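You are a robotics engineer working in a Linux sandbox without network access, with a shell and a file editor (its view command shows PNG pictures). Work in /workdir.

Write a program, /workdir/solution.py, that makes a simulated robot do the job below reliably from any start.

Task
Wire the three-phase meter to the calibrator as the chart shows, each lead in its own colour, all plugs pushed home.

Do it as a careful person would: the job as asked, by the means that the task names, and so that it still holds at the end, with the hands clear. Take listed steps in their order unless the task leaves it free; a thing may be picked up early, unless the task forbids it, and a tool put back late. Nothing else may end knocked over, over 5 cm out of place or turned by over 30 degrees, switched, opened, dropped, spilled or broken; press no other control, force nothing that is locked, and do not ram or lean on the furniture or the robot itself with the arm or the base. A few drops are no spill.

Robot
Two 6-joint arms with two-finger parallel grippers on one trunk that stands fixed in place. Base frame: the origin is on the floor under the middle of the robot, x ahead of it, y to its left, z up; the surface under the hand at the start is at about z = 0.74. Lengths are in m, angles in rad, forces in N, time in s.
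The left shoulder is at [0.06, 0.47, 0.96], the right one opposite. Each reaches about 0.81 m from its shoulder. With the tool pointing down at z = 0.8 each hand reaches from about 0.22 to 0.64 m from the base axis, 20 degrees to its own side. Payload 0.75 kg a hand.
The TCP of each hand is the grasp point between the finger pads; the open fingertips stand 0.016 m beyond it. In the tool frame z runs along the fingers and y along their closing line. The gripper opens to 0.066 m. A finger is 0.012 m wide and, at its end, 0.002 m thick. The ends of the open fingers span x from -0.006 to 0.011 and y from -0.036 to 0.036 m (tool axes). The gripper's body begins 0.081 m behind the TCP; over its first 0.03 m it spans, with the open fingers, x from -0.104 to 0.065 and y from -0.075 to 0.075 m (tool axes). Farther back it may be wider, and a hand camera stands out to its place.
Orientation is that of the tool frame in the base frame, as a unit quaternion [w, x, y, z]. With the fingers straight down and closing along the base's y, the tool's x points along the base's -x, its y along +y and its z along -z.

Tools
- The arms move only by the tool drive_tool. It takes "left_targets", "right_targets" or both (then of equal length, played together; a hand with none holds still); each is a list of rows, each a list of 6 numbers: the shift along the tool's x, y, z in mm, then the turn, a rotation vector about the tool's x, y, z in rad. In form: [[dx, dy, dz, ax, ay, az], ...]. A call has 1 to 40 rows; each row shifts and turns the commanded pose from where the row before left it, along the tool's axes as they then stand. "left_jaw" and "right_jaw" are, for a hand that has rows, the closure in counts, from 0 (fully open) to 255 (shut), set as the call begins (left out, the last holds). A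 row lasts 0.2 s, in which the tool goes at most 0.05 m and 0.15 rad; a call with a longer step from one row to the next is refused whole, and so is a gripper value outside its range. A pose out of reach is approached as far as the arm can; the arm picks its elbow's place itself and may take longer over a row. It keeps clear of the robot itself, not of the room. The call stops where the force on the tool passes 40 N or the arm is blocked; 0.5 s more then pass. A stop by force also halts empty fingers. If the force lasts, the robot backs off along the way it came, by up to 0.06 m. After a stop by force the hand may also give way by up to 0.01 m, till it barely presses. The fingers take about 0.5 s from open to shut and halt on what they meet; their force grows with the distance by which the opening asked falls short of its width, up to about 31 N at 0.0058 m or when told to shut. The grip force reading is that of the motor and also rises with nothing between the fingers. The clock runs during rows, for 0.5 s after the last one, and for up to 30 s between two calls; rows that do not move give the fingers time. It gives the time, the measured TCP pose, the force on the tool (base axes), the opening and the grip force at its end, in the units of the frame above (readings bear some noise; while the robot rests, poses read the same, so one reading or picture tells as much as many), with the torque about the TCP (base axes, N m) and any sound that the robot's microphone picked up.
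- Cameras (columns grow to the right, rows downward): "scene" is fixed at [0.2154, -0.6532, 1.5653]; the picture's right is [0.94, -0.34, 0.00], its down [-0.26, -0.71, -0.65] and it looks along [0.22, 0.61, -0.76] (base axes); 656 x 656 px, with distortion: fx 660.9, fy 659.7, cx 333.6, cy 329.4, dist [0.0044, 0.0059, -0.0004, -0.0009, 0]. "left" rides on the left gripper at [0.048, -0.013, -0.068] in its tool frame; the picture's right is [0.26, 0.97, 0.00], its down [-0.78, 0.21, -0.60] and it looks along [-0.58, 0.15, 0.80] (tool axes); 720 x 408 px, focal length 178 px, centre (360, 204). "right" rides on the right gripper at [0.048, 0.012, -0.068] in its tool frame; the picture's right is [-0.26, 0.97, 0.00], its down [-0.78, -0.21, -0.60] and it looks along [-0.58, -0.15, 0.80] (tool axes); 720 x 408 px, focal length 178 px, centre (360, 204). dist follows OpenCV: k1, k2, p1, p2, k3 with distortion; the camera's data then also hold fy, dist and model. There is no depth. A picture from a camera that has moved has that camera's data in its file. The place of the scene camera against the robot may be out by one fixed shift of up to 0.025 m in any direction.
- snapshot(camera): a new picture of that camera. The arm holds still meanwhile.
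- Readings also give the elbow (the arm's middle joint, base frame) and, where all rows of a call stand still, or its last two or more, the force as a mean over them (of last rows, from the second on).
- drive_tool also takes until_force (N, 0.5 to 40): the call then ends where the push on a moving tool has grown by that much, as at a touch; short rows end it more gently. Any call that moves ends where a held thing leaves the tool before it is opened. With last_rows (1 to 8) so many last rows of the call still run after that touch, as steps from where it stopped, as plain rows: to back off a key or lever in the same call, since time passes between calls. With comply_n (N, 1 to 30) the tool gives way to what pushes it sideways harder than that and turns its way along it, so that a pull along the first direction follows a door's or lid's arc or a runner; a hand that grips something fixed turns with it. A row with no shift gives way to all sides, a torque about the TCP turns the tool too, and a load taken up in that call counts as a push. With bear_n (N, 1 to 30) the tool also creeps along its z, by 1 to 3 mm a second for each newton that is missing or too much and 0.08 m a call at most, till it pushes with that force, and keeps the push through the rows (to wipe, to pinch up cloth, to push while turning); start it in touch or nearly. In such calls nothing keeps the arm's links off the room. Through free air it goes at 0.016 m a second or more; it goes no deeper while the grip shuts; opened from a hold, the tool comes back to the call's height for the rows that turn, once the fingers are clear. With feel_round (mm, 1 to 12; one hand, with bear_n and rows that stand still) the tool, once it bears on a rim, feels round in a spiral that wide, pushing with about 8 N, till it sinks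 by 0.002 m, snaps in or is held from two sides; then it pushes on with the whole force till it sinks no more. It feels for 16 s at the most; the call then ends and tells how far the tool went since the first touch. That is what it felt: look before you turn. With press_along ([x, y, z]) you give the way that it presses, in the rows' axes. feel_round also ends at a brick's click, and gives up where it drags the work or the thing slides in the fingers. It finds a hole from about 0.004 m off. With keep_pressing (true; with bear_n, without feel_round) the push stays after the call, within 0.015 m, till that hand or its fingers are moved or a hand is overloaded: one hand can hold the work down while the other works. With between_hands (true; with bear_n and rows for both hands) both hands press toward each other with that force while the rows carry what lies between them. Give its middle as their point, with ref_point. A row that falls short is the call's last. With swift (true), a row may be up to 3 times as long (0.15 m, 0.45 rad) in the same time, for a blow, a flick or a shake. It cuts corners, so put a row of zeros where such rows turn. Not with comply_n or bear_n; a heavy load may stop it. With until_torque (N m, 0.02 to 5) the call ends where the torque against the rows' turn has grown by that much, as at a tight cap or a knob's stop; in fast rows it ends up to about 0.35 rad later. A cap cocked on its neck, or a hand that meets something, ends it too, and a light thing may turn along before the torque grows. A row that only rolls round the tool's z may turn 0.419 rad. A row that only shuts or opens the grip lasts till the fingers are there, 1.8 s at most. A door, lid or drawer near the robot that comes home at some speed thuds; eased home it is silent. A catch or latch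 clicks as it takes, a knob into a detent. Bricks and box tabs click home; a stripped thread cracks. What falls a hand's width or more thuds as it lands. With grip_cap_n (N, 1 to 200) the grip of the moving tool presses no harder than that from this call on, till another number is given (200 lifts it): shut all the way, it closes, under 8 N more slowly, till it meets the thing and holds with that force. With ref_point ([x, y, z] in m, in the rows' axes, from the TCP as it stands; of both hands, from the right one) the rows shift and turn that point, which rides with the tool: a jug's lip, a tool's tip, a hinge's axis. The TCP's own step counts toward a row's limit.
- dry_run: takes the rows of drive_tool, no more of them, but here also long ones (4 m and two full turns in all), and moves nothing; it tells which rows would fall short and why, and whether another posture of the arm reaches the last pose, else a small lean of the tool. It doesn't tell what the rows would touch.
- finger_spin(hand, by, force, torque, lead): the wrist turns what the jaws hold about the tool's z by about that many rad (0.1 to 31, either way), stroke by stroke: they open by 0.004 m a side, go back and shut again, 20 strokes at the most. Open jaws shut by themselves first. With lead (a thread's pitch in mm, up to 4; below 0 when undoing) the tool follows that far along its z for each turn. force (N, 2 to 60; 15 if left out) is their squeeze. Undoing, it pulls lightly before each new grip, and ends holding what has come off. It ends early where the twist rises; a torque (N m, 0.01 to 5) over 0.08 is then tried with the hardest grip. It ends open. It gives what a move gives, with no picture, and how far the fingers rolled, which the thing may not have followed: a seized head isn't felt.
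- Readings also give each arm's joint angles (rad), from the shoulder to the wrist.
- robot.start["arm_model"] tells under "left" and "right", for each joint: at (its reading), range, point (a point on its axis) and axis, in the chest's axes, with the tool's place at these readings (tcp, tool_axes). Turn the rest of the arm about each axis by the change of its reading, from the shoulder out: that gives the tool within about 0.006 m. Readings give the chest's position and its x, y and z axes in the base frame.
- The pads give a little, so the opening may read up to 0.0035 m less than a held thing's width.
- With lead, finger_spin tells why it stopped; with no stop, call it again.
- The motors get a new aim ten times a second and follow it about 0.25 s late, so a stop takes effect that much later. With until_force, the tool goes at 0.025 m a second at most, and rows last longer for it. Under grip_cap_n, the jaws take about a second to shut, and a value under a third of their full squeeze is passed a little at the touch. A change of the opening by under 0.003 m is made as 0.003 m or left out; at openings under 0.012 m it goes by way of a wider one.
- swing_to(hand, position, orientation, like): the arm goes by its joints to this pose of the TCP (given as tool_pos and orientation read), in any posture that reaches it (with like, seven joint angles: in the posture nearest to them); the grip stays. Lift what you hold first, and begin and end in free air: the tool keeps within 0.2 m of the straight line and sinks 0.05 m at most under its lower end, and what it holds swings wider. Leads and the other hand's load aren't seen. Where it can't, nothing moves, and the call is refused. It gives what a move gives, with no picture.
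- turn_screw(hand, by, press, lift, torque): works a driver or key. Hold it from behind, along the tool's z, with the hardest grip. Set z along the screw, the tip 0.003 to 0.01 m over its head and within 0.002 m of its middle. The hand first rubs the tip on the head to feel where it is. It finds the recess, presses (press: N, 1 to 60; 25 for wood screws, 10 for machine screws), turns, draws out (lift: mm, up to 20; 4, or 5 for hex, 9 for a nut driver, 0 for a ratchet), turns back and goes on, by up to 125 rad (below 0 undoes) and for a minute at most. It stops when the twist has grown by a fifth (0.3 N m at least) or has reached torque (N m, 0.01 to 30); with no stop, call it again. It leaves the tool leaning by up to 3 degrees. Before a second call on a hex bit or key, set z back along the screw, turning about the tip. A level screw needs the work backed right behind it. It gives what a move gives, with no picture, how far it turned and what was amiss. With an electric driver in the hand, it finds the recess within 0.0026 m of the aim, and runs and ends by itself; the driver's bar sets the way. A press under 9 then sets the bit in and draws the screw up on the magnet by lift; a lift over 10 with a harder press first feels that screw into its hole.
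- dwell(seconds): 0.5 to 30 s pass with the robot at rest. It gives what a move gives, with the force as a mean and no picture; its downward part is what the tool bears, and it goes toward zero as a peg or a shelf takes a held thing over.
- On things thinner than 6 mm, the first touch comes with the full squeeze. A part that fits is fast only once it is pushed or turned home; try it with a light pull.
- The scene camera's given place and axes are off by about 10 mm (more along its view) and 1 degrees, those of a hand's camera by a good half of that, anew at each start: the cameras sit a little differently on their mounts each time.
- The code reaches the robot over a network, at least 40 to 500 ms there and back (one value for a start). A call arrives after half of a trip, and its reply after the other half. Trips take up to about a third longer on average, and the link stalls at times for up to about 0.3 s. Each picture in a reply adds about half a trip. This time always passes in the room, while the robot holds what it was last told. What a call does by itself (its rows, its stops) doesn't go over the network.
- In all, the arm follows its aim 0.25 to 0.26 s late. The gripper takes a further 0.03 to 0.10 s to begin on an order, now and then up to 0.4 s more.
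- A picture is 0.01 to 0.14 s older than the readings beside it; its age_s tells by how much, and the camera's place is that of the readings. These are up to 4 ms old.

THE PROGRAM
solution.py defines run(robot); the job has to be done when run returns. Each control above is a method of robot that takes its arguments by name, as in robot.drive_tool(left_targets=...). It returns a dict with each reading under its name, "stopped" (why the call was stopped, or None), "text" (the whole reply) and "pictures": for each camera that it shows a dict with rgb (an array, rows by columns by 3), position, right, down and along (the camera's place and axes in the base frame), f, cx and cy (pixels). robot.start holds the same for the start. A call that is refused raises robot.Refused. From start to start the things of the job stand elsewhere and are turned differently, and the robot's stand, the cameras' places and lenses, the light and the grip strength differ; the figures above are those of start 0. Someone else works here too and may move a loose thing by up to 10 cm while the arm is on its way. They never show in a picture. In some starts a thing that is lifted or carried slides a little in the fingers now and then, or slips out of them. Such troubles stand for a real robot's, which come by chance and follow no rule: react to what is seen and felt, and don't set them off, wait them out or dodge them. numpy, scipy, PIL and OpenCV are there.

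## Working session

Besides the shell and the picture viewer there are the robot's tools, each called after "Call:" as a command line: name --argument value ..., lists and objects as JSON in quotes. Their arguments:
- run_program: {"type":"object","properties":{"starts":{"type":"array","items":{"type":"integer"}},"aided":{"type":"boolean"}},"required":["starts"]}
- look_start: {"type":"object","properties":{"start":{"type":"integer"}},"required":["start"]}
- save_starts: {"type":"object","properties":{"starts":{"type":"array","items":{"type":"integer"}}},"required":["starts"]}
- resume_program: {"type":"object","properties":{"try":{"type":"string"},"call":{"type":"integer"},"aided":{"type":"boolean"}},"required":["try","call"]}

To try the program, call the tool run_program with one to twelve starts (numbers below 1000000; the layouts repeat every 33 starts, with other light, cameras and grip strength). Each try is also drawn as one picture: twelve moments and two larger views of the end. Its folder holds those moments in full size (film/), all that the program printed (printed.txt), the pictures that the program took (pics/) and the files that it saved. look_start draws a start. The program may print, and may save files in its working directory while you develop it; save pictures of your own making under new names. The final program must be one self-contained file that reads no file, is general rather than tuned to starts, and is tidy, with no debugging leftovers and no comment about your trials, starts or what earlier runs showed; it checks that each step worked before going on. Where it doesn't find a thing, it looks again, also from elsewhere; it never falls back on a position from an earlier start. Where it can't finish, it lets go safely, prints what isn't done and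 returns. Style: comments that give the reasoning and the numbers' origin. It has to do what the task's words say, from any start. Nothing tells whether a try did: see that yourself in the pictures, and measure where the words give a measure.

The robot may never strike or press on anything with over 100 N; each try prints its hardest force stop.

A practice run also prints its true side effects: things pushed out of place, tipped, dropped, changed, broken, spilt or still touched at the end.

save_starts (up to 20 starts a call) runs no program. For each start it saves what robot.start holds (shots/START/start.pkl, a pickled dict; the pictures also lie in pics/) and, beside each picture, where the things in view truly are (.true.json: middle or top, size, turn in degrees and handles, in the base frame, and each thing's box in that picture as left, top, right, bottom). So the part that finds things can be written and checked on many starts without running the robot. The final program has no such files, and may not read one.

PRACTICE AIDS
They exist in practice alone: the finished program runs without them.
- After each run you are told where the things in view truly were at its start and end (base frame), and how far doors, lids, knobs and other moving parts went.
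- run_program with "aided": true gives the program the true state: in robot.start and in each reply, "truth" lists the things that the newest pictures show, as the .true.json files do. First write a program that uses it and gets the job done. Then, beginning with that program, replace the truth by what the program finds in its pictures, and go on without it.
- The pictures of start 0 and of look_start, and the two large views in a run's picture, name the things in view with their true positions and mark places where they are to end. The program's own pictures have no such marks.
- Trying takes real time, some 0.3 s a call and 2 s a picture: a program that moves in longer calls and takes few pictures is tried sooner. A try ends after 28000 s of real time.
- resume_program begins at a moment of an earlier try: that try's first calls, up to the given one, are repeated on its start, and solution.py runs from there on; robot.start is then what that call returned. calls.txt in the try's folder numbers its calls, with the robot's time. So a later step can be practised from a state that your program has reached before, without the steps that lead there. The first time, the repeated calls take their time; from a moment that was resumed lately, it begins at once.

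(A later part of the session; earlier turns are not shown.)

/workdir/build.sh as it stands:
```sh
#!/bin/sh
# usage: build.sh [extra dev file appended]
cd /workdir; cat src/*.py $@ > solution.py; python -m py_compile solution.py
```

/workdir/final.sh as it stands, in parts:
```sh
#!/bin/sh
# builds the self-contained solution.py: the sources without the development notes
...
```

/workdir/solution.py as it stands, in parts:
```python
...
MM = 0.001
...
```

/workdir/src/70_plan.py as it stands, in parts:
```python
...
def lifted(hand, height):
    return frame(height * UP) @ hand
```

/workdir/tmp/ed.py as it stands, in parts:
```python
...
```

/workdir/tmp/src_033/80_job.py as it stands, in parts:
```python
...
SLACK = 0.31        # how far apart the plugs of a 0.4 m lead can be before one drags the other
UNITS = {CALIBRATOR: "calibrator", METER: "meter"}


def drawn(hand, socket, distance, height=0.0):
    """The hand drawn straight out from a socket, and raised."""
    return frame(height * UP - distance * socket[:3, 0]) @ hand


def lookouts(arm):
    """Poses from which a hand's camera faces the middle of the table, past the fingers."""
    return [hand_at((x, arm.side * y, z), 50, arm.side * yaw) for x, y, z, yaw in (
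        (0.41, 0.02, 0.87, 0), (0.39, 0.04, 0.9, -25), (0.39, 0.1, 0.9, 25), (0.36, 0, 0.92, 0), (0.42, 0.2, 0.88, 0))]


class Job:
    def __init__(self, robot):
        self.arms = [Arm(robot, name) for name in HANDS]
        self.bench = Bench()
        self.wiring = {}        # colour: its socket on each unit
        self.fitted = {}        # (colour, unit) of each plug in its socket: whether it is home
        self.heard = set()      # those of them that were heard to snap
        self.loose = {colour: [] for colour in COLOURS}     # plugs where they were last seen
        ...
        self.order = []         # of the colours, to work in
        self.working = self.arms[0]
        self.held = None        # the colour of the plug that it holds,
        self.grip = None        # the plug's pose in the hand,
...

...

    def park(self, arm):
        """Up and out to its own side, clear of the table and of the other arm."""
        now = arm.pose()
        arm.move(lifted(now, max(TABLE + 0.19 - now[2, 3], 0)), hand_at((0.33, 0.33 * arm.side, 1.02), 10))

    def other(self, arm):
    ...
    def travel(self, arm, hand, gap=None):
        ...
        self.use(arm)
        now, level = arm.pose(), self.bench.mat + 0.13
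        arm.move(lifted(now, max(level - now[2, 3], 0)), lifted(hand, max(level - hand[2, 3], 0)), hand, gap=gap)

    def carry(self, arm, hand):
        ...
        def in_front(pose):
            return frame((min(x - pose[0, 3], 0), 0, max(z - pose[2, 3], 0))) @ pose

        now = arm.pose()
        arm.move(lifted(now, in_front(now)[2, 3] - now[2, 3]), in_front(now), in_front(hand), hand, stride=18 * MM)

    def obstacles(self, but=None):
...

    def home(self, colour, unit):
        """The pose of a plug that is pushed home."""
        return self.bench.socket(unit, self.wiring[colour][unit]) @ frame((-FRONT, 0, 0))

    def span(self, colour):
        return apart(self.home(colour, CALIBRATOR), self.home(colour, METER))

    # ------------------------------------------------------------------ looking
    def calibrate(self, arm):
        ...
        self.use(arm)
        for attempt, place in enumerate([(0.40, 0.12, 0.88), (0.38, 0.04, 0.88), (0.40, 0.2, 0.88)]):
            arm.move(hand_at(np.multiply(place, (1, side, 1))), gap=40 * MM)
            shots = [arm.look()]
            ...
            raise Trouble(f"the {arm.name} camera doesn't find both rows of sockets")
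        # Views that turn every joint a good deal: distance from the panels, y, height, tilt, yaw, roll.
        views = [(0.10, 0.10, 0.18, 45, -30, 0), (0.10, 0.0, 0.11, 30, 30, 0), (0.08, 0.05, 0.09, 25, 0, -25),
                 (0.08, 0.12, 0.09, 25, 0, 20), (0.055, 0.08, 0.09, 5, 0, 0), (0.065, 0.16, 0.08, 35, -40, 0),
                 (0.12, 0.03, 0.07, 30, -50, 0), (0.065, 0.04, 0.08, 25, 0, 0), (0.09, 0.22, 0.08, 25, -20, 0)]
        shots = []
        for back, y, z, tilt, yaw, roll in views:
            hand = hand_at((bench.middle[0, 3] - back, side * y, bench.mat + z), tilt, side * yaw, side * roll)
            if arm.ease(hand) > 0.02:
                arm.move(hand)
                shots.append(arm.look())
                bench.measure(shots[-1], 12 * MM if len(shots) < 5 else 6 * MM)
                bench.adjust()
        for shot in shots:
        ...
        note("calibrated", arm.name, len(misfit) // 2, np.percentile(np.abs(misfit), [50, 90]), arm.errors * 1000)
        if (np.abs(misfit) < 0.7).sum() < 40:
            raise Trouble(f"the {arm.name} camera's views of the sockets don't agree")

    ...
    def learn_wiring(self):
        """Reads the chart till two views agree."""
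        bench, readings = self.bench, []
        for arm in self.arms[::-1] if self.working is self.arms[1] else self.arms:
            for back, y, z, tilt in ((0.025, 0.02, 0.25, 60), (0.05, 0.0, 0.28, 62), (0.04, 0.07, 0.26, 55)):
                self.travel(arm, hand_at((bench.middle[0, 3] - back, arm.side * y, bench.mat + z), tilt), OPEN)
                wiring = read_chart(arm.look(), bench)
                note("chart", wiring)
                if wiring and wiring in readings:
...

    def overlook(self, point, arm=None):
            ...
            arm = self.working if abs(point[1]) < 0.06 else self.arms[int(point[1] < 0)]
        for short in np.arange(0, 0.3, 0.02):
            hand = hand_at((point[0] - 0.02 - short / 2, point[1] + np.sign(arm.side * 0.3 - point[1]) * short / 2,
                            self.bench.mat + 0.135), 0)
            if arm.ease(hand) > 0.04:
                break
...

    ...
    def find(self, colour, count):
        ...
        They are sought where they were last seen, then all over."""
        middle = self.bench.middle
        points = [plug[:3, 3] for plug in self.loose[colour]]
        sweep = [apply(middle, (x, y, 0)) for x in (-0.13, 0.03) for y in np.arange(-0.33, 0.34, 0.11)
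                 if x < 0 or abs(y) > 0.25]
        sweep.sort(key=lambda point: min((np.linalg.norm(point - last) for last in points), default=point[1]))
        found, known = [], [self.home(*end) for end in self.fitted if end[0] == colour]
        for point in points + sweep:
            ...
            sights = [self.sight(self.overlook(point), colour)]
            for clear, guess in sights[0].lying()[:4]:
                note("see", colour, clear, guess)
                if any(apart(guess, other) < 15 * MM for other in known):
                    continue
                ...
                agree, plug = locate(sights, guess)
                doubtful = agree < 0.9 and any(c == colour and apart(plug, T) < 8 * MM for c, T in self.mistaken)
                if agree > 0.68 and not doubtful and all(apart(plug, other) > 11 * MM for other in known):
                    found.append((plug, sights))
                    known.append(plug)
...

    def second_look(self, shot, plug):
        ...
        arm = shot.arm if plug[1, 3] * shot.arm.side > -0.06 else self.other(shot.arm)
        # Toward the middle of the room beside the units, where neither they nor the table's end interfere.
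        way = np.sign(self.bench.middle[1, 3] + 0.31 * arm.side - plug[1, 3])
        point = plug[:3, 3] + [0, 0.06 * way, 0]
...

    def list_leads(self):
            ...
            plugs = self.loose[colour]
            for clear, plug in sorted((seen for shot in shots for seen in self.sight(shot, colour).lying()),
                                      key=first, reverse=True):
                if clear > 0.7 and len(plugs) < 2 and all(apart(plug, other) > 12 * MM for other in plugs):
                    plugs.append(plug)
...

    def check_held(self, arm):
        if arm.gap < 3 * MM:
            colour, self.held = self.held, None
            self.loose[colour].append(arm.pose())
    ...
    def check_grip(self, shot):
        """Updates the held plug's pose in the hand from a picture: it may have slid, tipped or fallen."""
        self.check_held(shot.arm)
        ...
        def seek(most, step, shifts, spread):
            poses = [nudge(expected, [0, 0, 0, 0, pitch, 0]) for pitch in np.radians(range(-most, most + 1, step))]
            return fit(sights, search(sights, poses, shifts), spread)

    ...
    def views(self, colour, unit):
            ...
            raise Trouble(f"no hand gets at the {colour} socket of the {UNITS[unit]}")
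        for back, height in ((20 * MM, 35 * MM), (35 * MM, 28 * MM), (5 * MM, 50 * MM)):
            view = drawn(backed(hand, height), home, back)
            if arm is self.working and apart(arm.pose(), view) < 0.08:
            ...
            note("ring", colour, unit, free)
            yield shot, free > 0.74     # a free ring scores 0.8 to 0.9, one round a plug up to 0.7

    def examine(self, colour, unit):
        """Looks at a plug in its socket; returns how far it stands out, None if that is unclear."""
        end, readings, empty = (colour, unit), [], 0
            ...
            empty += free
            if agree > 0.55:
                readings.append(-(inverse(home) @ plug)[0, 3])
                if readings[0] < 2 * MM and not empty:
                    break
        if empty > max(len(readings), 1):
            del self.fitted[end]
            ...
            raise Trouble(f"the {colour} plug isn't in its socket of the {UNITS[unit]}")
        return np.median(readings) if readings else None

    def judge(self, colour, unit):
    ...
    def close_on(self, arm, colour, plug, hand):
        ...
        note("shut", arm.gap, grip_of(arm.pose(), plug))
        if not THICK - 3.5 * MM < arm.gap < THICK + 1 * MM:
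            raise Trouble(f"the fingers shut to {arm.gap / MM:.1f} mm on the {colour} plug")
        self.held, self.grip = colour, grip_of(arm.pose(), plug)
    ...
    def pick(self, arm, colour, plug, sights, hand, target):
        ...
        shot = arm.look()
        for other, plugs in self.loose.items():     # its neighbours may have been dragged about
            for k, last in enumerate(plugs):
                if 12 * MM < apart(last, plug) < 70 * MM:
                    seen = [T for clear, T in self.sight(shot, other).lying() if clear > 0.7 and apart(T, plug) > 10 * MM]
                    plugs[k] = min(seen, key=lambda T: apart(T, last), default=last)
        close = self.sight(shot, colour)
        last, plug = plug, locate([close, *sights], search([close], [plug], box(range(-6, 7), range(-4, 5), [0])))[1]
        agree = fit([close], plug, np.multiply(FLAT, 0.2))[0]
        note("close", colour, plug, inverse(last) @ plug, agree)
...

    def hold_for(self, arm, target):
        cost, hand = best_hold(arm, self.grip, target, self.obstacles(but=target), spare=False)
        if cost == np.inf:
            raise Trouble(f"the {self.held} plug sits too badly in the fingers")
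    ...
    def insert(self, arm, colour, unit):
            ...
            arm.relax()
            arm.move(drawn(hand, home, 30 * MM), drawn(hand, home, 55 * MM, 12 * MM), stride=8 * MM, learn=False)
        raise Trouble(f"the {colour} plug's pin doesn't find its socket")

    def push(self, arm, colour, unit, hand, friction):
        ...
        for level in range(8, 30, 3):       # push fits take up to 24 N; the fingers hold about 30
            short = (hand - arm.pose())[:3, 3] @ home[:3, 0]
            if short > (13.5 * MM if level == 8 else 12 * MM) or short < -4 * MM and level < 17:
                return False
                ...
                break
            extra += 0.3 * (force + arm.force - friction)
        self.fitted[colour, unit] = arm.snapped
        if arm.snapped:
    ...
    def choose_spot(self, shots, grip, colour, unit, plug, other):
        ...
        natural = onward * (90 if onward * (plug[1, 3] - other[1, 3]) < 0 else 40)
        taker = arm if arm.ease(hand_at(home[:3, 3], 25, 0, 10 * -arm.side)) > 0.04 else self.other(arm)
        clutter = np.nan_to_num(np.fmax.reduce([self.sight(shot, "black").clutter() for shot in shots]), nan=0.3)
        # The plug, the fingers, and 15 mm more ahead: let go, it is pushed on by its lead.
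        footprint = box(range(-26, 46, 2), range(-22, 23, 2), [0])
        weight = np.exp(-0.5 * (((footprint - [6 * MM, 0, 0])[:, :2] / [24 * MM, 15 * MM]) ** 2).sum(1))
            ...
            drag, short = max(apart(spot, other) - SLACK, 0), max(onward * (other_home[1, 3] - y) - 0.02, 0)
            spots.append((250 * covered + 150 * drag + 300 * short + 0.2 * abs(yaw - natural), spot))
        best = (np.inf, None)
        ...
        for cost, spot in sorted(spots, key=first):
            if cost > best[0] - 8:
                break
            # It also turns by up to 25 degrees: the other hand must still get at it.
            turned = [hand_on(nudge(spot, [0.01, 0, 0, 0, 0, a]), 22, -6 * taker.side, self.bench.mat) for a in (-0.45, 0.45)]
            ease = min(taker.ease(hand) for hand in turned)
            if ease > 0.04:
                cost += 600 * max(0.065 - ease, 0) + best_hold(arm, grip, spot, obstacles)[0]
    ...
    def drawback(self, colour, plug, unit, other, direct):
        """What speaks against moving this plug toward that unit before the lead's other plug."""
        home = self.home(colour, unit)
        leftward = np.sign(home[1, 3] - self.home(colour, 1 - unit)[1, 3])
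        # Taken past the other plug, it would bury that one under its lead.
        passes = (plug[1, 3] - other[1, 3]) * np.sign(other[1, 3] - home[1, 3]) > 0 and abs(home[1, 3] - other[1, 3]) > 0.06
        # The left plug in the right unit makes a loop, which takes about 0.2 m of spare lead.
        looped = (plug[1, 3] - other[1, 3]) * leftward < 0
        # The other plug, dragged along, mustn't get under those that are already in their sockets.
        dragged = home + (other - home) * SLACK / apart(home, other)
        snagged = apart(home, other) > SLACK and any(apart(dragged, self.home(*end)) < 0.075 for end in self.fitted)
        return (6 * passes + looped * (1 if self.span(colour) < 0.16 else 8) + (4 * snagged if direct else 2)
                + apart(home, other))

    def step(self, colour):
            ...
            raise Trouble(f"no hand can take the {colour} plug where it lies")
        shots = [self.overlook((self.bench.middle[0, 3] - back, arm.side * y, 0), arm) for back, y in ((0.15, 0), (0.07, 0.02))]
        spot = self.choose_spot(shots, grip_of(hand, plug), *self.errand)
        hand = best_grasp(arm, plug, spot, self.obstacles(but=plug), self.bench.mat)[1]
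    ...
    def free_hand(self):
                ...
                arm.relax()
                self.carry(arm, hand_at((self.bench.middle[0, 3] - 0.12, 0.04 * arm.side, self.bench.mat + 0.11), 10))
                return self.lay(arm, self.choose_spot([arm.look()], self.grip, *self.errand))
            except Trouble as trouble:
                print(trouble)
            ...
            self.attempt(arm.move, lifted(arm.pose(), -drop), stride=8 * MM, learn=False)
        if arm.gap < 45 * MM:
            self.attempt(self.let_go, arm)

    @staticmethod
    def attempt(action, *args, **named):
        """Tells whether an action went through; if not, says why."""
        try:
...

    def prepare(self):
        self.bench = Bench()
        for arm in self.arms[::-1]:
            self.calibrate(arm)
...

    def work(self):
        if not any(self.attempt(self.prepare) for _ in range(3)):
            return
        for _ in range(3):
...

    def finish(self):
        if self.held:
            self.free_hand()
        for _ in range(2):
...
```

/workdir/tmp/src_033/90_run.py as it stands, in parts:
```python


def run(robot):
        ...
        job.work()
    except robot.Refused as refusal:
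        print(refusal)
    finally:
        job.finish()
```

```bash
cd /workdir/tmp && cat > e41.py <<'E'
from ed import *
J='src/80_job.py'
edit(J,
('''    return [hand_at((x, arm.side * y, z), 50, arm.side * yaw) for x, y, z, yaw in (
        (0.41, 0.02, 0.87, 0), (0.39, 0.04, 0.9, -25), (0.39, 0.1, 0.9, 25), (0.36, 0, 0.92, 0), (0.42, 0.2, 0.88, 0))]
''','''    places = [(0.41, 0.02, 0.87, 0), (0.39, 0.04, 0.9, -25), (0.39, 0.1, 0.9, 25), (0.36, 0, 0.92, 0),
              (0.42, 0.2, 0.88, 0)]
    return [hand_at((x, arm.side * y, z), 50, arm.side * yaw) for x, y, z, yaw in places]
'''),
('''class Job:
''','''class Job:
    """The work in hand, and what is known of its state. An end is a pair of colour and unit."""

'''),
('''        self.fitted = {}        # (colour, unit) of each plug in its socket: whether it is home
''','''        self.fitted = {}        # the end of each plug that is in its socket: whether it is home
'''),
('''        self.working = self.arms[0]
''','''        self.working = self.arms[0]     # the arm that is over the table
'''),
('''    def park(self, arm):
''','''    @staticmethod
    def park(arm):
'''),
('''        now, level = arm.pose(), self.bench.mat + 0.13
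        arm.move(lifted(now, max(level - now[2, 3], 0)), lifted(hand, max(level - hand[2, 3], 0)), hand, gap=gap)
''','''        level = self.bench.mat + 0.13
        arm.move(at_least(arm.pose(), level), at_least(hand, level), hand, gap=gap)
'''),
('''        now = arm.pose()
        arm.move(lifted(now, max(TABLE + 0.19 - now[2, 3], 0)), hand_at((0.33, 0.33 * arm.side, 1.02), 10))
''','''        arm.move(at_least(arm.pose(), TABLE + 0.19), hand_at((0.33, 0.33 * arm.side, 1.02), 10))
'''),
('''            return frame((min(x - pose[0, 3], 0), 0, max(z - pose[2, 3], 0))) @ pose

        now = arm.pose()
        arm.move(lifted(now, in_front(now)[2, 3] - now[2, 3]), in_front(now), in_front(hand), hand, stride=18 * MM)
''','''            return frame((min(x - pose[0, 3], 0), 0, 0)) @ at_least(pose, z)

        arm.move(at_least(arm.pose(), z), in_front(arm.pose()), in_front(hand), hand, stride=18 * MM)
'''),
('''    def span(self, colour):
''','''    def span(self, colour):
        """How far apart a lead's two sockets are."""
'''),
('''        for attempt, place in enumerate([(0.40, 0.12, 0.88), (0.38, 0.04, 0.88), (0.40, 0.2, 0.88)]):
''','''        # The fingertips show best against the plain mat; two gaps give their distance from the camera.
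        for attempt, place in enumerate([(0.40, 0.12, 0.88), (0.38, 0.04, 0.88), (0.40, 0.2, 0.88)]):
'''),
('''        # Views that turn every joint a good deal: distance from the panels, y, height, tilt, yaw, roll.
        views = [(0.10, 0.10, 0.18, 45, -30, 0), (0.10, 0.0, 0.11, 30, 30, 0), (0.08, 0.05, 0.09, 25, 0, -25),
                 (0.08, 0.12, 0.09, 25, 0, 20), (0.055, 0.08, 0.09, 5, 0, 0), (0.065, 0.16, 0.08, 35, -40, 0),
                 (0.12, 0.03, 0.07, 30, -50, 0), (0.065, 0.04, 0.08, 25, 0, 0), (0.09, 0.22, 0.08, 25, -20, 0)]
        shots = []
        for back, y, z, tilt, yaw, roll in views:
            hand = hand_at((bench.middle[0, 3] - back, side * y, bench.mat + z), tilt, side * yaw, side * roll)
            if arm.ease(hand) > 0.02:
''','''        shots = []
        for back, y, z, tilt, yaw, roll in SURVEY:
            hand = hand_at(self.before_panels(back, side * y, z), tilt, side * yaw, side * roll)
            if arm.ease(hand) > 0.02:
'''),
('''                bench.measure(shots[-1], 12 * MM if len(shots) < 5 else 6 * MM)
''','''                # The search narrows as the errors get known; a ring's neighbour is 32 mm off.
                bench.measure(shots[-1], 12 * MM if len(shots) < 5 else 6 * MM)
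'''),
('''        if (np.abs(misfit) < 0.7).sum() < 40:
''','''        if (np.abs(misfit) < 0.7).sum() < 40:       # over two good readings for each unknown
'''),
('''UNITS = {CALIBRATOR: "calibrator", METER: "meter"}
''','''UNITS = {CALIBRATOR: "calibrator", METER: "meter"}
# Views of the sockets that turn every joint a good deal, so that their errors can be told apart:
# distance from the panels, y toward the arm's own side, height over the mat, tilt, yaw and roll.
SURVEY = [(0.10, 0.10, 0.18, 45, -30, 0), (0.10, 0.00, 0.11, 30, 30, 0), (0.08, 0.05, 0.09, 25, 0, -25),
          (0.08, 0.12, 0.09, 25, 0, 20), (0.055, 0.08, 0.09, 5, 0, 0), (0.065, 0.16, 0.08, 35, -40, 0),
          (0.12, 0.03, 0.07, 30, -50, 0), (0.065, 0.04, 0.08, 25, 0, 0), (0.09, 0.22, 0.08, 25, -20, 0)]
'''),
('''    def home(self, colour, unit):
''','''    def before_panels(self, back, y, height):
        """A place so far in front of the panels and so high over the mat."""
        return self.bench.middle[0, 3] - back, y, self.bench.mat + height

    def home(self, colour, unit):
'''),
('''        """Reads the chart till two views agree."""
        bench, readings = self.bench, []
        for arm in self.arms[::-1] if self.working is self.arms[1] else self.arms:
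            for back, y, z, tilt in ((0.025, 0.02, 0.25, 60), (0.05, 0.0, 0.28, 62), (0.04, 0.07, 0.26, 55)):
                self.travel(arm, hand_at((bench.middle[0, 3] - back, arm.side * y, bench.mat + z), tilt), OPEN)
                wiring = read_chart(arm.look(), bench)
''','''        """Reads the chart, from high enough to see it over the units, till two views agree."""
        views = [(0.025, 0.02, 0.25, 60), (0.05, 0.0, 0.28, 62), (0.04, 0.07, 0.26, 55)]
        readings = []
        for arm in self.working, self.other(self.working):
            for back, y, z, tilt in views:
                self.travel(arm, hand_at(self.before_panels(back, arm.side * y, z), tilt), OPEN)
                wiring = read_chart(arm.look(), self.bench)
'''),
('''        for short in np.arange(0, 0.3, 0.02):
            hand = hand_at((point[0] - 0.02 - short / 2, point[1] + np.sign(arm.side * 0.3 - point[1]) * short / 2,
                            self.bench.mat + 0.135), 0)
''','''        inward = np.array([-1, np.sign(arm.side * 0.3 - point[1]), 0])     # toward easy reach
        for short in np.arange(0, 0.15, 0.01):
            hand = hand_at((point[0] - 0.02, point[1], self.bench.mat + 0.135) + short * inward)
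'''),
('''        sweep.sort(key=lambda point: min((np.linalg.norm(point - last) for last in points), default=point[1]))
''','''        sweep.sort(key=lambda p: min((np.linalg.norm(p - last) for last in points), default=p[1]))
'''),
('''        middle = self.bench.middle
        points = [plug[:3, 3] for plug in self.loose[colour]]
        sweep = [apply(middle, (x, y, 0)) for x in (-0.13, 0.03) for y in np.arange(-0.33, 0.34, 0.11)
                 if x < 0 or abs(y) > 0.25]
''','''        points = [plug[:3, 3] for plug in self.loose[colour]]
        # All along the mat in front of the units, and beside them.
        sweep = [apply(self.bench.middle, (x, y, 0)) for x in (-0.13, 0.03)
                 for y in np.arange(-0.33, 0.34, 0.11) if x < 0 or abs(y) > 0.25]
'''),
('''            for clear, guess in sights[0].lying()[:4]:
                note("see", colour, clear, guess)
''','''            for _, guess in sights[0].lying()[:4]:
                note("see", colour, _, guess)
'''),
('''                doubtful = agree < 0.9 and any(c == colour and apart(plug, T) < 8 * MM for c, T in self.mistaken)
                if agree > 0.68 and not doubtful and all(apart(plug, other) > 11 * MM for other in known):
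''','''                # Two thirds of its outline must show; nearly all, where a closer look has disagreed.
                doubted = any(c == colour and apart(plug, T) < 8 * MM for c, T in self.mistaken)
                if agree > (0.9 if doubted else 0.68) and all(apart(plug, T) > 11 * MM for T in known):
'''),
('''        # Toward the middle of the room beside the units, where neither they nor the table's end interfere.
''','''        # Toward the middle of the strip beside the units, where neither they nor the table's end hide it.
'''),
('''            for clear, plug in sorted((seen for shot in shots for seen in self.sight(shot, colour).lying()),
                                      key=first, reverse=True):
''','''            seen = [entry for shot in shots for entry in self.sight(shot, colour).lying()]
            for clear, plug in sorted(seen, key=first, reverse=True):
'''),
('''    def check_held(self, arm):
''','''    def check_held(self, arm):
        """Fingers that have shut on nothing have lost their plug, somewhere under the hand."""
'''),
('''        """Updates the held plug's pose in the hand from a picture: it may have slid, tipped or fallen."""''',
 '''        """Updates the held plug's pose in the hand from a picture: it may have slid or tipped."""'''),
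('''            poses = [nudge(expected, [0, 0, 0, 0, pitch, 0]) for pitch in np.radians(range(-most, most + 1, step))]
''','''            pitches = np.radians(range(-most, most + 1, step))
            poses = [nudge(expected, [0, 0, 0, 0, pitch, 0]) for pitch in pitches]
'''),
('''            yield shot, free > 0.74     # a free ring scores 0.8 to 0.9, one round a plug up to 0.7
''','''            yield shot, free > 0.74     # a plug in the socket spoils a third of the pattern or more
'''),
('''            if agree > 0.55:
                readings.append(-(inverse(home) @ plug)[0, 3])
                if readings[0] < 2 * MM and not empty:
                    break
''','''            if agree > 0.55:
                readings.append((agree, -(inverse(home) @ plug)[0, 3]))
                if max(readings)[1] < 2 * MM and not empty:
                    break
'''),
('''        return np.median(readings) if readings else None
''','''        return max(readings)[1] if readings else None
'''),
('''        """Looks at a plug in its socket; returns how far it stands out, None if that is unclear."""''',
'''        """Looks at a plug in its socket. Returns how far it stands out in the picture that shows
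        it most clearly, None if none does."""'''),
('''        for back, height in ((20 * MM, 35 * MM), (35 * MM, 28 * MM), (5 * MM, 50 * MM)):
''','''        # A steep view tells best how far a plug stands out, a flat one whether a ring is free.
        for back, height in ((20 * MM, 35 * MM), (5 * MM, 50 * MM), (35 * MM, 28 * MM)):
'''),
('''        if not THICK - 3.5 * MM < arm.gap < THICK + 1 * MM:
''','''        if not THICK - 3.5 * MM < arm.gap < THICK + MM:     # the pads give by up to 3.5 mm
'''),
('''        for other, plugs in self.loose.items():     # its neighbours may have been dragged about
            for k, last in enumerate(plugs):
                if 12 * MM < apart(last, plug) < 70 * MM:
                    seen = [T for clear, T in self.sight(shot, other).lying() if clear > 0.7 and apart(T, plug) > 10 * MM]
                    plugs[k] = min(seen, key=lambda T: apart(T, last), default=last)
        close = self.sight(shot, colour)
        last, plug = plug, locate([close, *sights], search([close], [plug], box(range(-6, 7), range(-4, 5), [0])))[1]
''','''        self.update_neighbours(shot, plug)
        last, close = plug, self.sight(shot, colour)
        plug = locate([close, *sights], search([close], [last], box(range(-6, 7), range(-4, 5), [0])))[1]
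'''),
('''    def check_held(self, arm):
''','''    def update_neighbours(self, shot, plug):
        """The loose plugs within a finger's sweep of this one may have been dragged about."""
        for colour, plugs in self.loose.items():
            for k, last in enumerate(plugs):
                if 12 * MM < apart(last, plug) < 70 * MM:
                    seen = [T for clear, T in self.sight(shot, colour).lying()
                            if clear > 0.7 and apart(T, plug) > 10 * MM]
                    plugs[k] = min(seen, key=lambda T: apart(T, last), default=last)

    def check_held(self, arm):
'''),
('''    def hold_for(self, arm, target):
''','''    def hold_for(self, arm, target):
        """The hand's pose that brings the held plug to target."""
'''),
('''            arm.move(drawn(hand, home, 30 * MM), drawn(hand, home, 55 * MM, 12 * MM), stride=8 * MM, learn=False)
''','''            arm.move(drawn(hand, home, 30 * MM), drawn(hand, home, 55 * MM, 12 * MM),
                     stride=8 * MM, learn=False)
'''),
('''            short = (hand - arm.pose())[:3, 3] @ home[:3, 0]
''','''            # On the panel the pin holds it 15 mm short; far past home, it has met no socket.
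            short = (hand - arm.pose())[:3, 3] @ home[:3, 0]
'''),
('''            extra += 0.3 * (force + arm.force - friction)
''','''            extra += 0.3 * (force + arm.force - friction)       # makes up for what the joints swallow
'''),
('''        taker = arm if arm.ease(hand_at(home[:3, 3], 25, 0, 10 * -arm.side)) > 0.04 else self.other(arm)
        clutter = np.nan_to_num(np.fmax.reduce([self.sight(shot, "black").clutter() for shot in shots]), nan=0.3)
''','''        taker = arm if arm.ease(hand_at(home[:3, 3], 25, 0, 10 * -arm.side)) > 0.04 else self.other(arm)
        clutter = np.fmax.reduce([self.sight(shot, "black").clutter() for shot in shots])
        clutter = np.nan_to_num(clutter, nan=0.3)       # what is unseen may well be covered
'''),
('''            spots.append((250 * covered''','''            # On the scale of awkwardness, a lead under the plug counts about as much as 0.2 m of drag.
            spots.append((250 * covered'''),
('''            if cost > best[0] - 8:
''','''            if cost > best[0] - 8:      # the hands' share of the cost is hardly ever less
'''),
('''            turned = [hand_on(nudge(spot, [0.01, 0, 0, 0, 0, a]), 22, -6 * taker.side, self.bench.mat) for a in (-0.45, 0.45)]
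            ease = min(taker.ease(hand) for hand in turned)
''','''            turned = [nudge(spot, [0.01, 0, 0, 0, 0, angle]) for angle in (-0.45, 0.45)]
            ease = min(taker.ease(hand_on(T, 22, -6 * taker.side, self.bench.mat)) for T in turned)
'''),
('''        """What speaks against moving this plug toward that unit before the lead's other plug."""
        home = self.home(colour, unit)
        leftward = np.sign(home[1, 3] - self.home(colour, 1 - unit)[1, 3])
        # Taken past the other plug, it would bury that one under its lead.
        passes = (plug[1, 3] - other[1, 3]) * np.sign(other[1, 3] - home[1, 3]) > 0 and abs(home[1, 3] - other[1, 3]) > 0.06
''','''        """What speaks against moving this plug toward that unit before the lead's other plug.
        The weights only rank the harms; direct is whether it needs no handing over."""
        home = self.home(colour, unit)
        leftward = np.sign(home[1, 3] - self.home(colour, 1 - unit)[1, 3])
        # Taken past the other plug, it would bury that one under its lead.
        beyond = other[1, 3] - home[1, 3]
        passes = (plug[1, 3] - other[1, 3]) * beyond > 0 and abs(beyond) > 0.06
'''),
('''        snagged = apart(home, other) > SLACK and any(apart(dragged, self.home(*end)) < 0.075 for end in self.fitted)
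        return (6 * passes + looped * (1 if self.span(colour) < 0.16 else 8) + (4 * snagged if direct else 2)
                + apart(home, other))
''','''        snagged = (apart(home, other) > SLACK
                   and any(apart(dragged, self.home(*end)) < 0.075 for end in self.fitted))
        return (6 * passes + looped * (1 if self.span(colour) < 0.16 else 8)
                + (4 * snagged if direct else 2) + apart(home, other))
'''),
('''        shots = [self.overlook((self.bench.middle[0, 3] - back, arm.side * y, 0), arm) for back, y in ((0.15, 0), (0.07, 0.02))]
''','''        shots = [self.overlook(self.before_panels(back, arm.side * y, 0), arm)
                 for back, y in ((0.15, 0), (0.07, 0.02))]
'''),
('''                self.carry(arm, hand_at((self.bench.middle[0, 3] - 0.12, 0.04 * arm.side, self.bench.mat + 0.11), 10))
                return self.lay(arm, self.choose_spot([arm.look()], self.grip, *self.errand))
''','''                self.carry(arm, hand_at(self.before_panels(0.12, 0.04 * arm.side, 0.11), 10))
                self.lay(arm, self.choose_spot([arm.look()], self.grip, *self.errand))
                return
'''),
('''        if arm.gap < 45 * MM:
            self.attempt(self.let_go''','''        if arm.gap < 45 * MM:       # the fingers are narrowed only when they are down among the plugs
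            self.attempt(self.let_go'''),
('''    def prepare(self):
''','''    def prepare(self):
        """All the looking that is done before anything is touched."""
'''),
('''    def work(self):
''','''    def work(self):
        """The whole job; what fails is tried again in up to two more rounds."""
'''),
('''    def finish(self):
''','''    def finish(self):
        """Clears the hands and tells how the job stands."""
'''),
)
edit('src/70_plan.py',
('''    return frame(height * UP) @ hand
''','''    return frame(height * UP) @ hand


def at_least(hand, level):
    """The hand raised to a level, unless it is higher."""
    return lifted(hand, max(level - hand[2, 3], 0))
'''))
edit('src/90_run.py',
('''    except robot.Refused as refusal:
        print(refusal)
    finally:
        job.finish()
''','''    except Exception as error:      # whatever stops the work, the hands have to let go and clear
        print(f"stopped: {error!r}")
    job.finish()
'''))
E
python e41.py && cd .. && ./final.sh && awk 'length>108{print FNR": "$0}' solution.py
```

```text
1727 solution.py
```

```bash
cd /workdir/tmp && python - <<'E'
from ed import *
edit('src/80_job.py',('''            yield shot, free > 0.74     # a plug in the socket spoils a third of the pattern or more
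''','''            yield shot, free > 0.74     # circles explain 0.8 of a free ring, 0.7 at most of a filled one
'''))
E
cd .. && ./final.sh && sed -n '/^# -* the job/,$p' solution.py | sed -n 1,330p
```

```text
1727 solution.py
# -------------------------------------------------------------------- the job

SLACK = 0.31        # how far apart the plugs of a 0.4 m lead can be before one drags the other
UNITS = {CALIBRATOR: "calibrator", METER: "meter"}
# Views of the sockets that turn every joint a good deal, so that their errors can be told apart:
# distance from the panels, y toward the arm's own side, height over the mat, tilt, yaw and roll.
SURVEY = [(0.10, 0.10, 0.18, 45, -30, 0), (0.10, 0.00, 0.11, 30, 30, 0), (0.08, 0.05, 0.09, 25, 0, -25),
          (0.08, 0.12, 0.09, 25, 0, 20), (0.055, 0.08, 0.09, 5, 0, 0), (0.065, 0.16, 0.08, 35, -40, 0),
          (0.12, 0.03, 0.07, 30, -50, 0), (0.065, 0.04, 0.08, 25, 0, 0), (0.09, 0.22, 0.08, 25, -20, 0)]


def drawn(hand, socket, distance, height=0.0):
    """The hand drawn straight out from a socket, and raised."""
    return frame(height * UP - distance * socket[:3, 0]) @ hand


def lookouts(arm):
    """Poses from which a hand's camera faces the middle of the table, past the fingers."""
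    places = [(0.41, 0.02, 0.87, 0), (0.39, 0.04, 0.9, -25), (0.39, 0.1, 0.9, 25), (0.36, 0, 0.92, 0),
              (0.42, 0.2, 0.88, 0)]
    return [hand_at((x, arm.side * y, z), 50, arm.side * yaw) for x, y, z, yaw in places]


class Job:
    """The work in hand, and what is known of its state. An end is a pair of colour and unit."""

    def __init__(self, robot):
        self.arms = [Arm(robot, name) for name in HANDS]
        self.bench = Bench()
        self.wiring = {}        # colour: its socket on each unit
        self.fitted = {}        # the end of each plug that is in its socket: whether it is home
        self.heard = set()      # those of them that were heard to snap
        self.loose = {colour: [] for colour in COLOURS}     # plugs where they were last seen
        self.mistaken = []      # (colour, pose) of what looked like a plug, but not from near
        self.order = []         # of the colours, to work in
        self.working = self.arms[0]     # the arm that is over the table
        self.held = None        # the colour of the plug that it holds,
        self.grip = None        # the plug's pose in the hand,
        self.errand = None      # and where it is bound, for choose_spot

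    # ------------------------------------------------------------ getting about

    @staticmethod
    def park(arm):
        """Up and out to its own side, clear of the table and of the other arm."""
        arm.move(at_least(arm.pose(), TABLE + 0.19), hand_at((0.33, 0.33 * arm.side, 1.02), 10))

    def other(self, arm):
        return self.arms[1 - self.arms.index(arm)]

    def use(self, arm):
        """One arm works at a time."""
        if self.working is not arm:
            self.park(self.working)
        self.working = arm

    def travel(self, arm, hand, gap=None):
        """Takes an empty hand over everything on the table (0.09 m high at most) to a pose."""
        self.use(arm)
        level = self.bench.mat + 0.13
        arm.move(at_least(arm.pose(), level), at_least(hand, level), hand, gap=gap)

    def carry(self, arm, hand):
        """Takes a plug to a pose in front of the units, low, so that its lead stays on the mat,
        yet over the plugs in their sockets."""
        x, z = min(place[0] for place in self.bench.places.values()) - 0.10, self.bench.mat + 0.08

        def in_front(pose):
            return frame((min(x - pose[0, 3], 0), 0, 0)) @ at_least(pose, z)

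        arm.move(at_least(arm.pose(), z), in_front(arm.pose()), in_front(hand), hand, stride=18 * MM)

    def obstacles(self, but=None):
        """What the hand has to mind. A loose plug gives way to the slope of a finger, which is
        4 mm into it when the fingertip just passes it."""
        plugs = ([(self.home(*end), PLUG_BOX, 3 * MM, 0.5 * MM) for end in self.fitted]
                 + [(plug, PLUG_BOX, 3 * MM, -4 * MM) for plugs in self.loose.values() for plug in plugs])
        return ([(self.bench.unit(unit), CASES[unit], 8 * MM, 2 * MM) for unit in self.bench.places]
                + [(self.bench.middle, wall, 6 * MM, 1.5 * MM) for wall in WALLS]
                + [plug for plug in plugs if but is None or apart(plug[0], but) > 12 * MM])

    def before_panels(self, back, y, height):
        """A place so far in front of the panels and so high over the mat."""
        return self.bench.middle[0, 3] - back, y, self.bench.mat + height

    def home(self, colour, unit):
        """The pose of a plug that is pushed home."""
        return self.bench.socket(unit, self.wiring[colour][unit]) @ frame((-FRONT, 0, 0))

    def span(self, colour):
        """How far apart a lead's two sockets are."""
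        return apart(self.home(colour, CALIBRATOR), self.home(colour, METER))

    # ------------------------------------------------------------------ looking

    def calibrate(self, arm):
        """Finds the camera's place on the hand, the units, and the errors of the arm's readings."""
        bench, side = self.bench, arm.side
        self.use(arm)
        # The fingertips show best against the plain mat; two gaps give their distance from the camera.
        for attempt, place in enumerate([(0.40, 0.12, 0.88), (0.38, 0.04, 0.88), (0.40, 0.2, 0.88)]):
            arm.move(hand_at(np.multiply(place, (1, side, 1))), gap=40 * MM)
            shots = [arm.look()]
            arm.set_fingers(27 * MM)
            try:
                bench.fingers[arm] = find_fingers(arm, shots + [arm.look()])
                break
            except Trouble:
                if attempt == 2:
                    raise
        seen = False
        for hand in lookouts(arm):
            arm.move(hand, gap=OPEN)
            if bench.discover(arm.look()):
                seen = True
                bench.adjust()
            if seen and len(bench.places) == 2:
                break
        else:
            raise Trouble(f"the {arm.name} camera doesn't find both rows of sockets")
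        shots = []
        for back, y, z, tilt, yaw, roll in SURVEY:
            hand = hand_at(self.before_panels(back, side * y, z), tilt, side * yaw, side * roll)
            if arm.ease(hand) > 0.02:
                arm.move(hand)
                shots.append(arm.look())
                # The search narrows as the errors get known; a ring's neighbour is 32 mm off.
                bench.measure(shots[-1], 12 * MM if len(shots) < 5 else 6 * MM)
                bench.adjust()
        for shot in shots:
            shot.locate()
            bench.measure(shot, 3 * MM)
        misfit = np.concatenate([r for shot, r in bench.adjust().items() if shot.arm is arm])
        if (np.abs(misfit) < 0.7).sum() < 40:       # over two good readings for each unknown
            raise Trouble(f"the {arm.name} camera's views of the sockets don't agree")

    def refind(self, unit):
        """Looks for a unit anew: while no lead holds it, someone may move it."""
        bench = self.bench
        for arm in sorted(self.arms, key=lambda arm: -arm.side * bench.places[unit][1]):
            for hand in lookouts(arm):
                self.travel(arm, hand, OPEN)
                shot = arm.look()
                if unit in (rows := bench.rows_in(shot)):
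                    shift = (rows[unit][0] - bench.places[unit]) * [1, 1, 0, 1]
                    if np.abs(shift / [5 * MM, 5 * MM, 1, 0.05]).max() > 1:    # more than one picture errs
                        bench.places[unit] = bench.places[unit] + shift
                        bench.track(shot, unit)
                    return
        print(f"the {UNITS[unit]} doesn't show all its sockets")

    def learn_wiring(self):
        """Reads the chart, from high enough to see it over the units, till two views agree."""
        views = [(0.025, 0.02, 0.25, 60), (0.05, 0.0, 0.28, 62), (0.04, 0.07, 0.26, 55)]
        readings = []
        for arm in self.working, self.other(self.working):
            for back, y, z, tilt in views:
                self.travel(arm, hand_at(self.before_panels(back, arm.side * y, z), tilt), OPEN)
                wiring = read_chart(arm.look(), self.bench)
                if wiring and wiring in readings:
                    self.wiring = wiring
                    return
                readings.append(wiring)
        raise Trouble("the chart can't be read")

    def overlook(self, point, arm=None):
        """A picture of the mat round a point, from as near as a hand gets to being over it."""
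        if arm is None:
            arm = self.working if abs(point[1]) < 0.06 else self.arms[int(point[1] < 0)]
        inward = np.array([-1, np.sign(arm.side * 0.3 - point[1]), 0])     # toward easy reach
        for short in np.arange(0, 0.15, 0.01):
            hand = hand_at((point[0] - 0.02, point[1], self.bench.mat + 0.135) + short * inward)
            if arm.ease(hand) > 0.04:
                break
        self.travel(arm, hand, OPEN)
        return arm.look()

    def screened(self, shot, but=None):
        """A picture, with what the held plug and those in their sockets hide left out."""
        plugs = [self.home(*end) for end in self.fitted if end != but]
        if self.held:
            plugs.append(shot.hand @ self.grip)
        return shot.behind([apply(plug, np.vstack(PLUG[:4])) for plug in plugs])

    def sight(self, shot, colour, but=None):
        return Sight(self.screened(shot, but), self.bench, colour)

    def find(self, colour, count):
        """So many loose plugs of a colour, left to right, each with two pictures that show it.
        They are sought where they were last seen, then all over."""
        points = [plug[:3, 3] for plug in self.loose[colour]]
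        # All along the mat in front of the units, and beside them.
        sweep = [apply(self.bench.middle, (x, y, 0)) for x in (-0.13, 0.03)
                 for y in np.arange(-0.33, 0.34, 0.11) if x < 0 or abs(y) > 0.25]
        sweep.sort(key=lambda p: min((np.linalg.norm(p - last) for last in points), default=p[1]))
        found, known = [], [self.home(*end) for end in self.fitted if end[0] == colour]
        for point in points + sweep:
            if any(np.linalg.norm((plug[:3, 3] - point)[:2]) < 15 * MM for plug, _ in found):
                continue
            sights = [self.sight(self.overlook(point), colour)]
            for _, guess in sights[0].lying()[:4]:
                if any(apart(guess, other) < 15 * MM for other in known):
                    continue
                if len(sights) == 1 or np.linalg.norm((sights[1].shot.camera - guess)[:2, 3]) > 0.13:
                    sights = [sights[0], self.sight(self.second_look(sights[0].shot, guess), colour)]
                agree, plug = locate(sights, guess)
                # Two thirds of its outline must show; nearly all, where a closer look has disagreed.
                doubted = any(c == colour and apart(plug, T) < 8 * MM for c, T in self.mistaken)
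                if agree > (0.9 if doubted else 0.68) and all(apart(plug, T) > 11 * MM for T in known):
                    found.append((plug, sights))
                    known.append(plug)
                if len(found) == count:
                    found.sort(key=lambda entry: -entry[0][1, 3])
                    self.loose[colour] = [plug for plug, _ in found]
                    return found
        raise Trouble(f"a {colour} plug isn't to be found")

    def second_look(self, shot, plug):
        """A picture of a plug from 5 cm or more beside the first, for its height."""
        arm = shot.arm if plug[1, 3] * shot.arm.side > -0.06 else self.other(shot.arm)
        # Toward the middle of the strip beside the units, where neither they nor the table's end hide it.
        way = np.sign(self.bench.middle[1, 3] + 0.31 * arm.side - plug[1, 3])
        point = plug[:3, 3] + [0, 0.06 * way, 0]
        if abs(point[1] - shot.hand[1, 3]) < 0.05:
            point[1] = shot.hand[1, 3] + 0.06 * way * (1 if abs(plug[1, 3]) < 0.1 else -1)
        return self.overlook(point, arm)

    def list_leads(self):
        """The colours in the order to work in. On each side the lead nearest the units goes
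        first, so that none is drawn across another that still waits; of the two sides, the one
        whose lead has farther to span, while the mat is still clear."""
        middle = self.bench.middle
        shots = [self.overlook(apply(middle, (0.02, y, 0))) for y in (0.29, 0.35, -0.29, -0.35)]
        sides, order = ([], []), []
        for colour in COLOURS:
            plugs = self.loose[colour]
            seen = [entry for shot in shots for entry in self.sight(shot, colour).lying()]
            for clear, plug in sorted(seen, key=first, reverse=True):
                if clear > 0.7 and len(plugs) < 2 and all(apart(plug, other) > 12 * MM for other in plugs):
                    plugs.append(plug)
            y = np.mean([apply(inverse(middle), plug[:3, 3])[1] for plug in plugs] or [-1])
            sides[int(y < 0)].append((abs(y), colour))
        for side in sides:
            side.sort()
        while any(sides):
            order.append(max(filter(None, sides), key=lambda side: self.span(side[0][1])).pop(0)[1])
        return order

    def update_neighbours(self, shot, plug):
        """The loose plugs within a finger's sweep of this one may have been dragged about."""
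        for colour, plugs in self.loose.items():
            for k, last in enumerate(plugs):
                if 12 * MM < apart(last, plug) < 70 * MM:
                    seen = [T for clear, T in self.sight(shot, colour).lying()
                            if clear > 0.7 and apart(T, plug) > 10 * MM]
                    plugs[k] = min(seen, key=lambda T: apart(T, last), default=last)

    def check_held(self, arm):
        """Fingers that have shut on nothing have lost their plug, somewhere under the hand."""
        if arm.gap < 3 * MM:
            colour, self.held = self.held, None
            self.loose[colour].append(arm.pose())
            raise Trouble(f"the {colour} plug has slipped out of the fingers")

    def check_grip(self, shot):
        """Updates the held plug's pose in the hand from a picture: it may have slid or tipped."""
        self.check_held(shot.arm)
        sights, expected = [Sight(shot, self.bench, self.held)], shot.hand @ self.grip

        def seek(most, step, shifts, spread):
            pitches = np.radians(range(-most, most + 1, step))
            poses = [nudge(expected, [0, 0, 0, 0, pitch, 0]) for pitch in pitches]
            return fit(sights, search(sights, poses, shifts), spread)

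        # One picture tells the height badly and the slope to 2 degrees, no better than they are
        # known from the mat. So a new slope counts as far as it suits the picture better.
        level, plug = fit(sights, expected, [1.5 * MM, 0.2 * MM, 0.05 * MM, 0.01, 0.002, 0.005])
        agree, tipped = seek(16, 2, box(np.arange(-5, 5.1, 0.5), [0], [0]),
                             [1.5 * MM, 0.2 * MM, 0.3 * MM, 0.01, 0.05, 0.005])
        plug = between(plug, tipped, np.clip((agree - level + 0.05) / 0.3, 0, 1))
        agree = max(agree, level)
        if agree < 0.6:     # it may be somewhere else altogether
            clearer, slid = seek(40, 4, box(range(-16, 17), [0], range(-8, 9)),
                                 [2 * MM, 0.3 * MM, 2 * MM, 0.02, 0.08, 0.01])
            plug = slid if clearer > agree + 0.3 else plug if agree > 0.35 else expected
        self.grip = inverse(shot.hand) @ plug

    def views(self, colour, unit):
        """Up to three pictures of a socket from over it, each with whether it shows its ring free.
        They keep the unit's place up to date, as it slides a little under the pushes."""
        home = self.home(colour, unit)
        for arm in self.working, self.other(self.working):
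            hand = best_grasp(arm, home, None, [], self.bench.mat)[1]
            if hand is not None:
                break
        else:
            raise Trouble(f"no hand gets at the {colour} socket of the {UNITS[unit]}")
        # A steep view tells best how far a plug stands out, a flat one whether a ring is free.
        for back, height in ((20 * MM, 35 * MM), (5 * MM, 50 * MM), (35 * MM, 28 * MM)):
            view = drawn(backed(hand, height), home, back)
            if arm is self.working and apart(arm.pose(), view) < 0.08:
                arm.move(view, gap=OPEN, stride=15 * MM)
            else:
                self.travel(arm, view, OPEN)
            shot = arm.look()
            self.bench.track(self.screened(shot), unit)
            socket = self.bench.socket(unit, self.wiring[colour][unit])
            free = measure_ring(self.screened(shot, but=(colour, unit)), socket, 2 * MM)[1]
            yield shot, free > 0.74     # circles explain 0.8 of a free ring, 0.7 at most of a filled one

    def examine(self, colour, unit):
        """Looks at a plug in its socket. Returns how far it stands out in the picture that shows
        it most clearly, None if none does."""
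        end, readings, empty = (colour, unit), [], 0
        for shot, free in self.views(*end):
            home, sights = self.home(*end), [self.sight(shot, colour, but=end)]
            start = search(sights, [nudge(home, [0, 0, 0, roll, 0, 0]) for roll in (0, 0.4, -0.4)],
                           box(np.arange(-14, 3, 0.5), [0], [0]))
            agree, plug = fit(sights, start, [2 * MM, 0.3 * MM, 0.3 * MM, 0.2, 0.03, 0.03])
            empty += free
            if agree > 0.55:
                readings.append((agree, -(inverse(home) @ plug)[0, 3]))
                if max(readings)[1] < 2 * MM and not empty:
                    break
        if empty > max(len(readings), 1):
            del self.fitted[end]
            self.heard.discard(end)
            self.loose[colour].append(drawn(home, home, 70 * MM))
            raise Trouble(f"the {colour} plug isn't in its socket of the {UNITS[unit]}")
        return max(readings)[1] if readings else None
```

```bash
cd /workdir && cat > tmp/run5.py <<'E'


def run(robot):
    job = dev_job(robot, "/workdir/runs/033_start34/state_0061.pkl")
    try:
        true = dict(job.bench.places)
        job.bench.places = {0: true[0] + [0.03, 0.05, 0, 0.2], 1: true[1] + [-0.02, -0.06, 0, -0.15]}
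        job.wire(job.order[0])
        note("places", *[(job.bench.places[u] - true[u]) * 1000 for u in true])
        job.finish()
    except Exception:
        note(traceback.format_exc())
        print(traceback.format_exc()[-200:])
E
./build.sh tmp/devhook.py tmp/run5.py; sed -n 58,64p runs/033_start34/calls.txt | cut -c1-120
```

```text
58 90.7 s drive_tool
59 90.7 s snapshot
60 92.4 s drive_tool
61 92.4 s snapshot
62 115.4 s drive_tool
63 119.0 s drive_tool
64 119.1 s snapshot
```

Call:
resume_program --try "033_start34" --call 61 --aided true

```text
start 34: the program ran to its end; ended at 297 s after 105 calls; force stops 0; side effects: none; picture: runs/034_start34/film.png
truly, at the start (base frame, m): red lead middle [0.434, 0.291, 0.751]; red plug middle [0.559, 0.305, 0.754], turned -90.0 degrees; red plug middle [0.559, 0.277, 0.754], turned -90.0 degrees; yellow lead middle [0.434, -0.275, 0.751]; yellow plug middle [0.559, -0.261, 0.754], turned -90.0 degrees; yellow plug middle [0.559, -0.289, 0.754], turned -90.0 degrees; blue lead middle [0.434, 0.347, 0.751]; blue plug middle [0.559, 0.361, 0.754], turned -90.0 degrees; blue plug middle [0.559, 0.333, 0.754], turned -90.0 degrees; black lead middle [0.434, -0.387, 0.751]; black plug middle [0.559, -0.373, 0.754], turned -90.0 degrees; black plug middle [0.559, -0.401, 0.754], turned -90.0 degrees; green lead middle [0.434, 0.235, 0.751]; green plug middle [0.559, 0.249, 0.754], turned -90.0 degrees; green plug middle [0.559, 0.221, 0.754], turned -90.0 degrees; white lead middle [0.434, -0.331, 0.751]
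truly, at the end (base frame, m): red lead middle [0.434, 0.291, 0.751]; red plug middle [0.56, 0.305, 0.754], turned -90.0 degrees; red plug middle [0.56, 0.277, 0.754], turned -90.0 degrees; yellow lead middle [0.414, -0.002, 0.767]; yellow plug middle [0.513, 0.133, 0.784], turned -90.0 degrees; yellow plug middle [0.513, -0.141, 0.784], turned -90.0 degrees; blue lead middle [0.434, 0.347, 0.751]; blue plug middle [0.56, 0.361, 0.754], turned -90.0 degrees; blue plug middle [0.56, 0.333, 0.754], turned -90.0 degrees; black lead middle [0.434, -0.387, 0.751]; black plug middle [0.56, -0.373, 0.754], turned -90.0 degrees; black plug middle [0.56, -0.401, 0.754], turned -90.0 degrees; green lead middle [0.434, 0.235, 0.751]; green plug middle [0.56, 0.249, 0.754], turned -90.0 degrees; green plug middle [0.56, 0.221, 0.754], turned -90.0 degrees; white lead middle [0.434, -0.331, 0.751]
not done: the red lead's plug isn't home in the calibrator
not done: the red lead's plug isn't home in the meter
not done: the green lead's plug isn't home in the calibrator
not done: the green lead's plug isn't home in the meter
not done: the blue lead's plug isn't home in the calibrator
not done: the blue lead's plug isn't home in the meter
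not done: the white lead's plug isn't home in the calibrator
not done: the white lead's plug isn't home in the meter
not done: the black lead's plug isn't home in the calibrator
not done: the black lead's plug isn't home in the meter
```

```bash
cd /workdir && grep -n "refind\|track\|places\|judged" runs/034_start34/note.txt | cut -c1-150; ./final.sh; rm -rf tmp/src_035; cp -r src tmp/src_035; python - <<'E'
sh={0:0,1:.05,2:-.05,3:-.05,4:.05,5:.1,6:-.05,7:0,8:.05,9:.1,10:-.05,11:0,12:.1}
for s in (48,101,137,230,346,412,577,641,789,903,1234,4321): 
    m=s%33; print(s,m,sh.get(m,-.05 if m%2 and m<24 else 0))
E
```

```text
2:64 99s refind 0 [ -29.81  -50.2    -0.   -195.93]
3:64 99s track 0 [0 1 2 3 4 5] [ 0.08 -0.1  -0.   -4.08] [0.1  0.05 0.08 0.05 0.02 0.03]
4:67 107s refind 1 [ 21.28  60.05  -0.   138.34]
5:67 107s track 1 [0 1 2 3 4 5] [-0.72  0.36 -0.   10.93] [0.1  0.03 0.04 0.05 0.04 0.09]
22:94 167s refind 0 [ 0.06  0.33 -0.    3.85]
23:97 174s refind 1 [-1.13  0.48  0.    4.18]
30:107 192s track 1 [0 2 3 4] [-1.4  -0.53 -0.01 -1.32] [0.61 0.18 0.15 0.35]
44:131 234s track 1 [0 2 4] [ 1.02  0.18 -0.    2.66] [0.24 0.12 0.13]
47:131 234s judged yellow 1 True 0.0009885
49:134 241s refind 0 [-0.83  0.09  0.    1.95]
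54:140 250s track 0 [0 1 2] [-0.17 -0.03 -0.    0.32] [0.17 0.09 0.19]
69:165 293s track 0 [0 2] [ 0.31  0.4  -0.   -2.11] [0.22 0.23]
72:165 293s judged yellow 0 True -0.0008285
74:165 293s places [ 0.18  0.06 -0.02  0.6 ] [ 0.41  0.09 -0.01 -1.79]
1727 solution.py
48 15 -0.05
101 2 -0.05
137 5 0.1
230 32 0
346 16 0
412 16 0
577 16 0
641 14 0
789 30 0
903 12 0.1
1234 13 -0.05
4321 31 0
```

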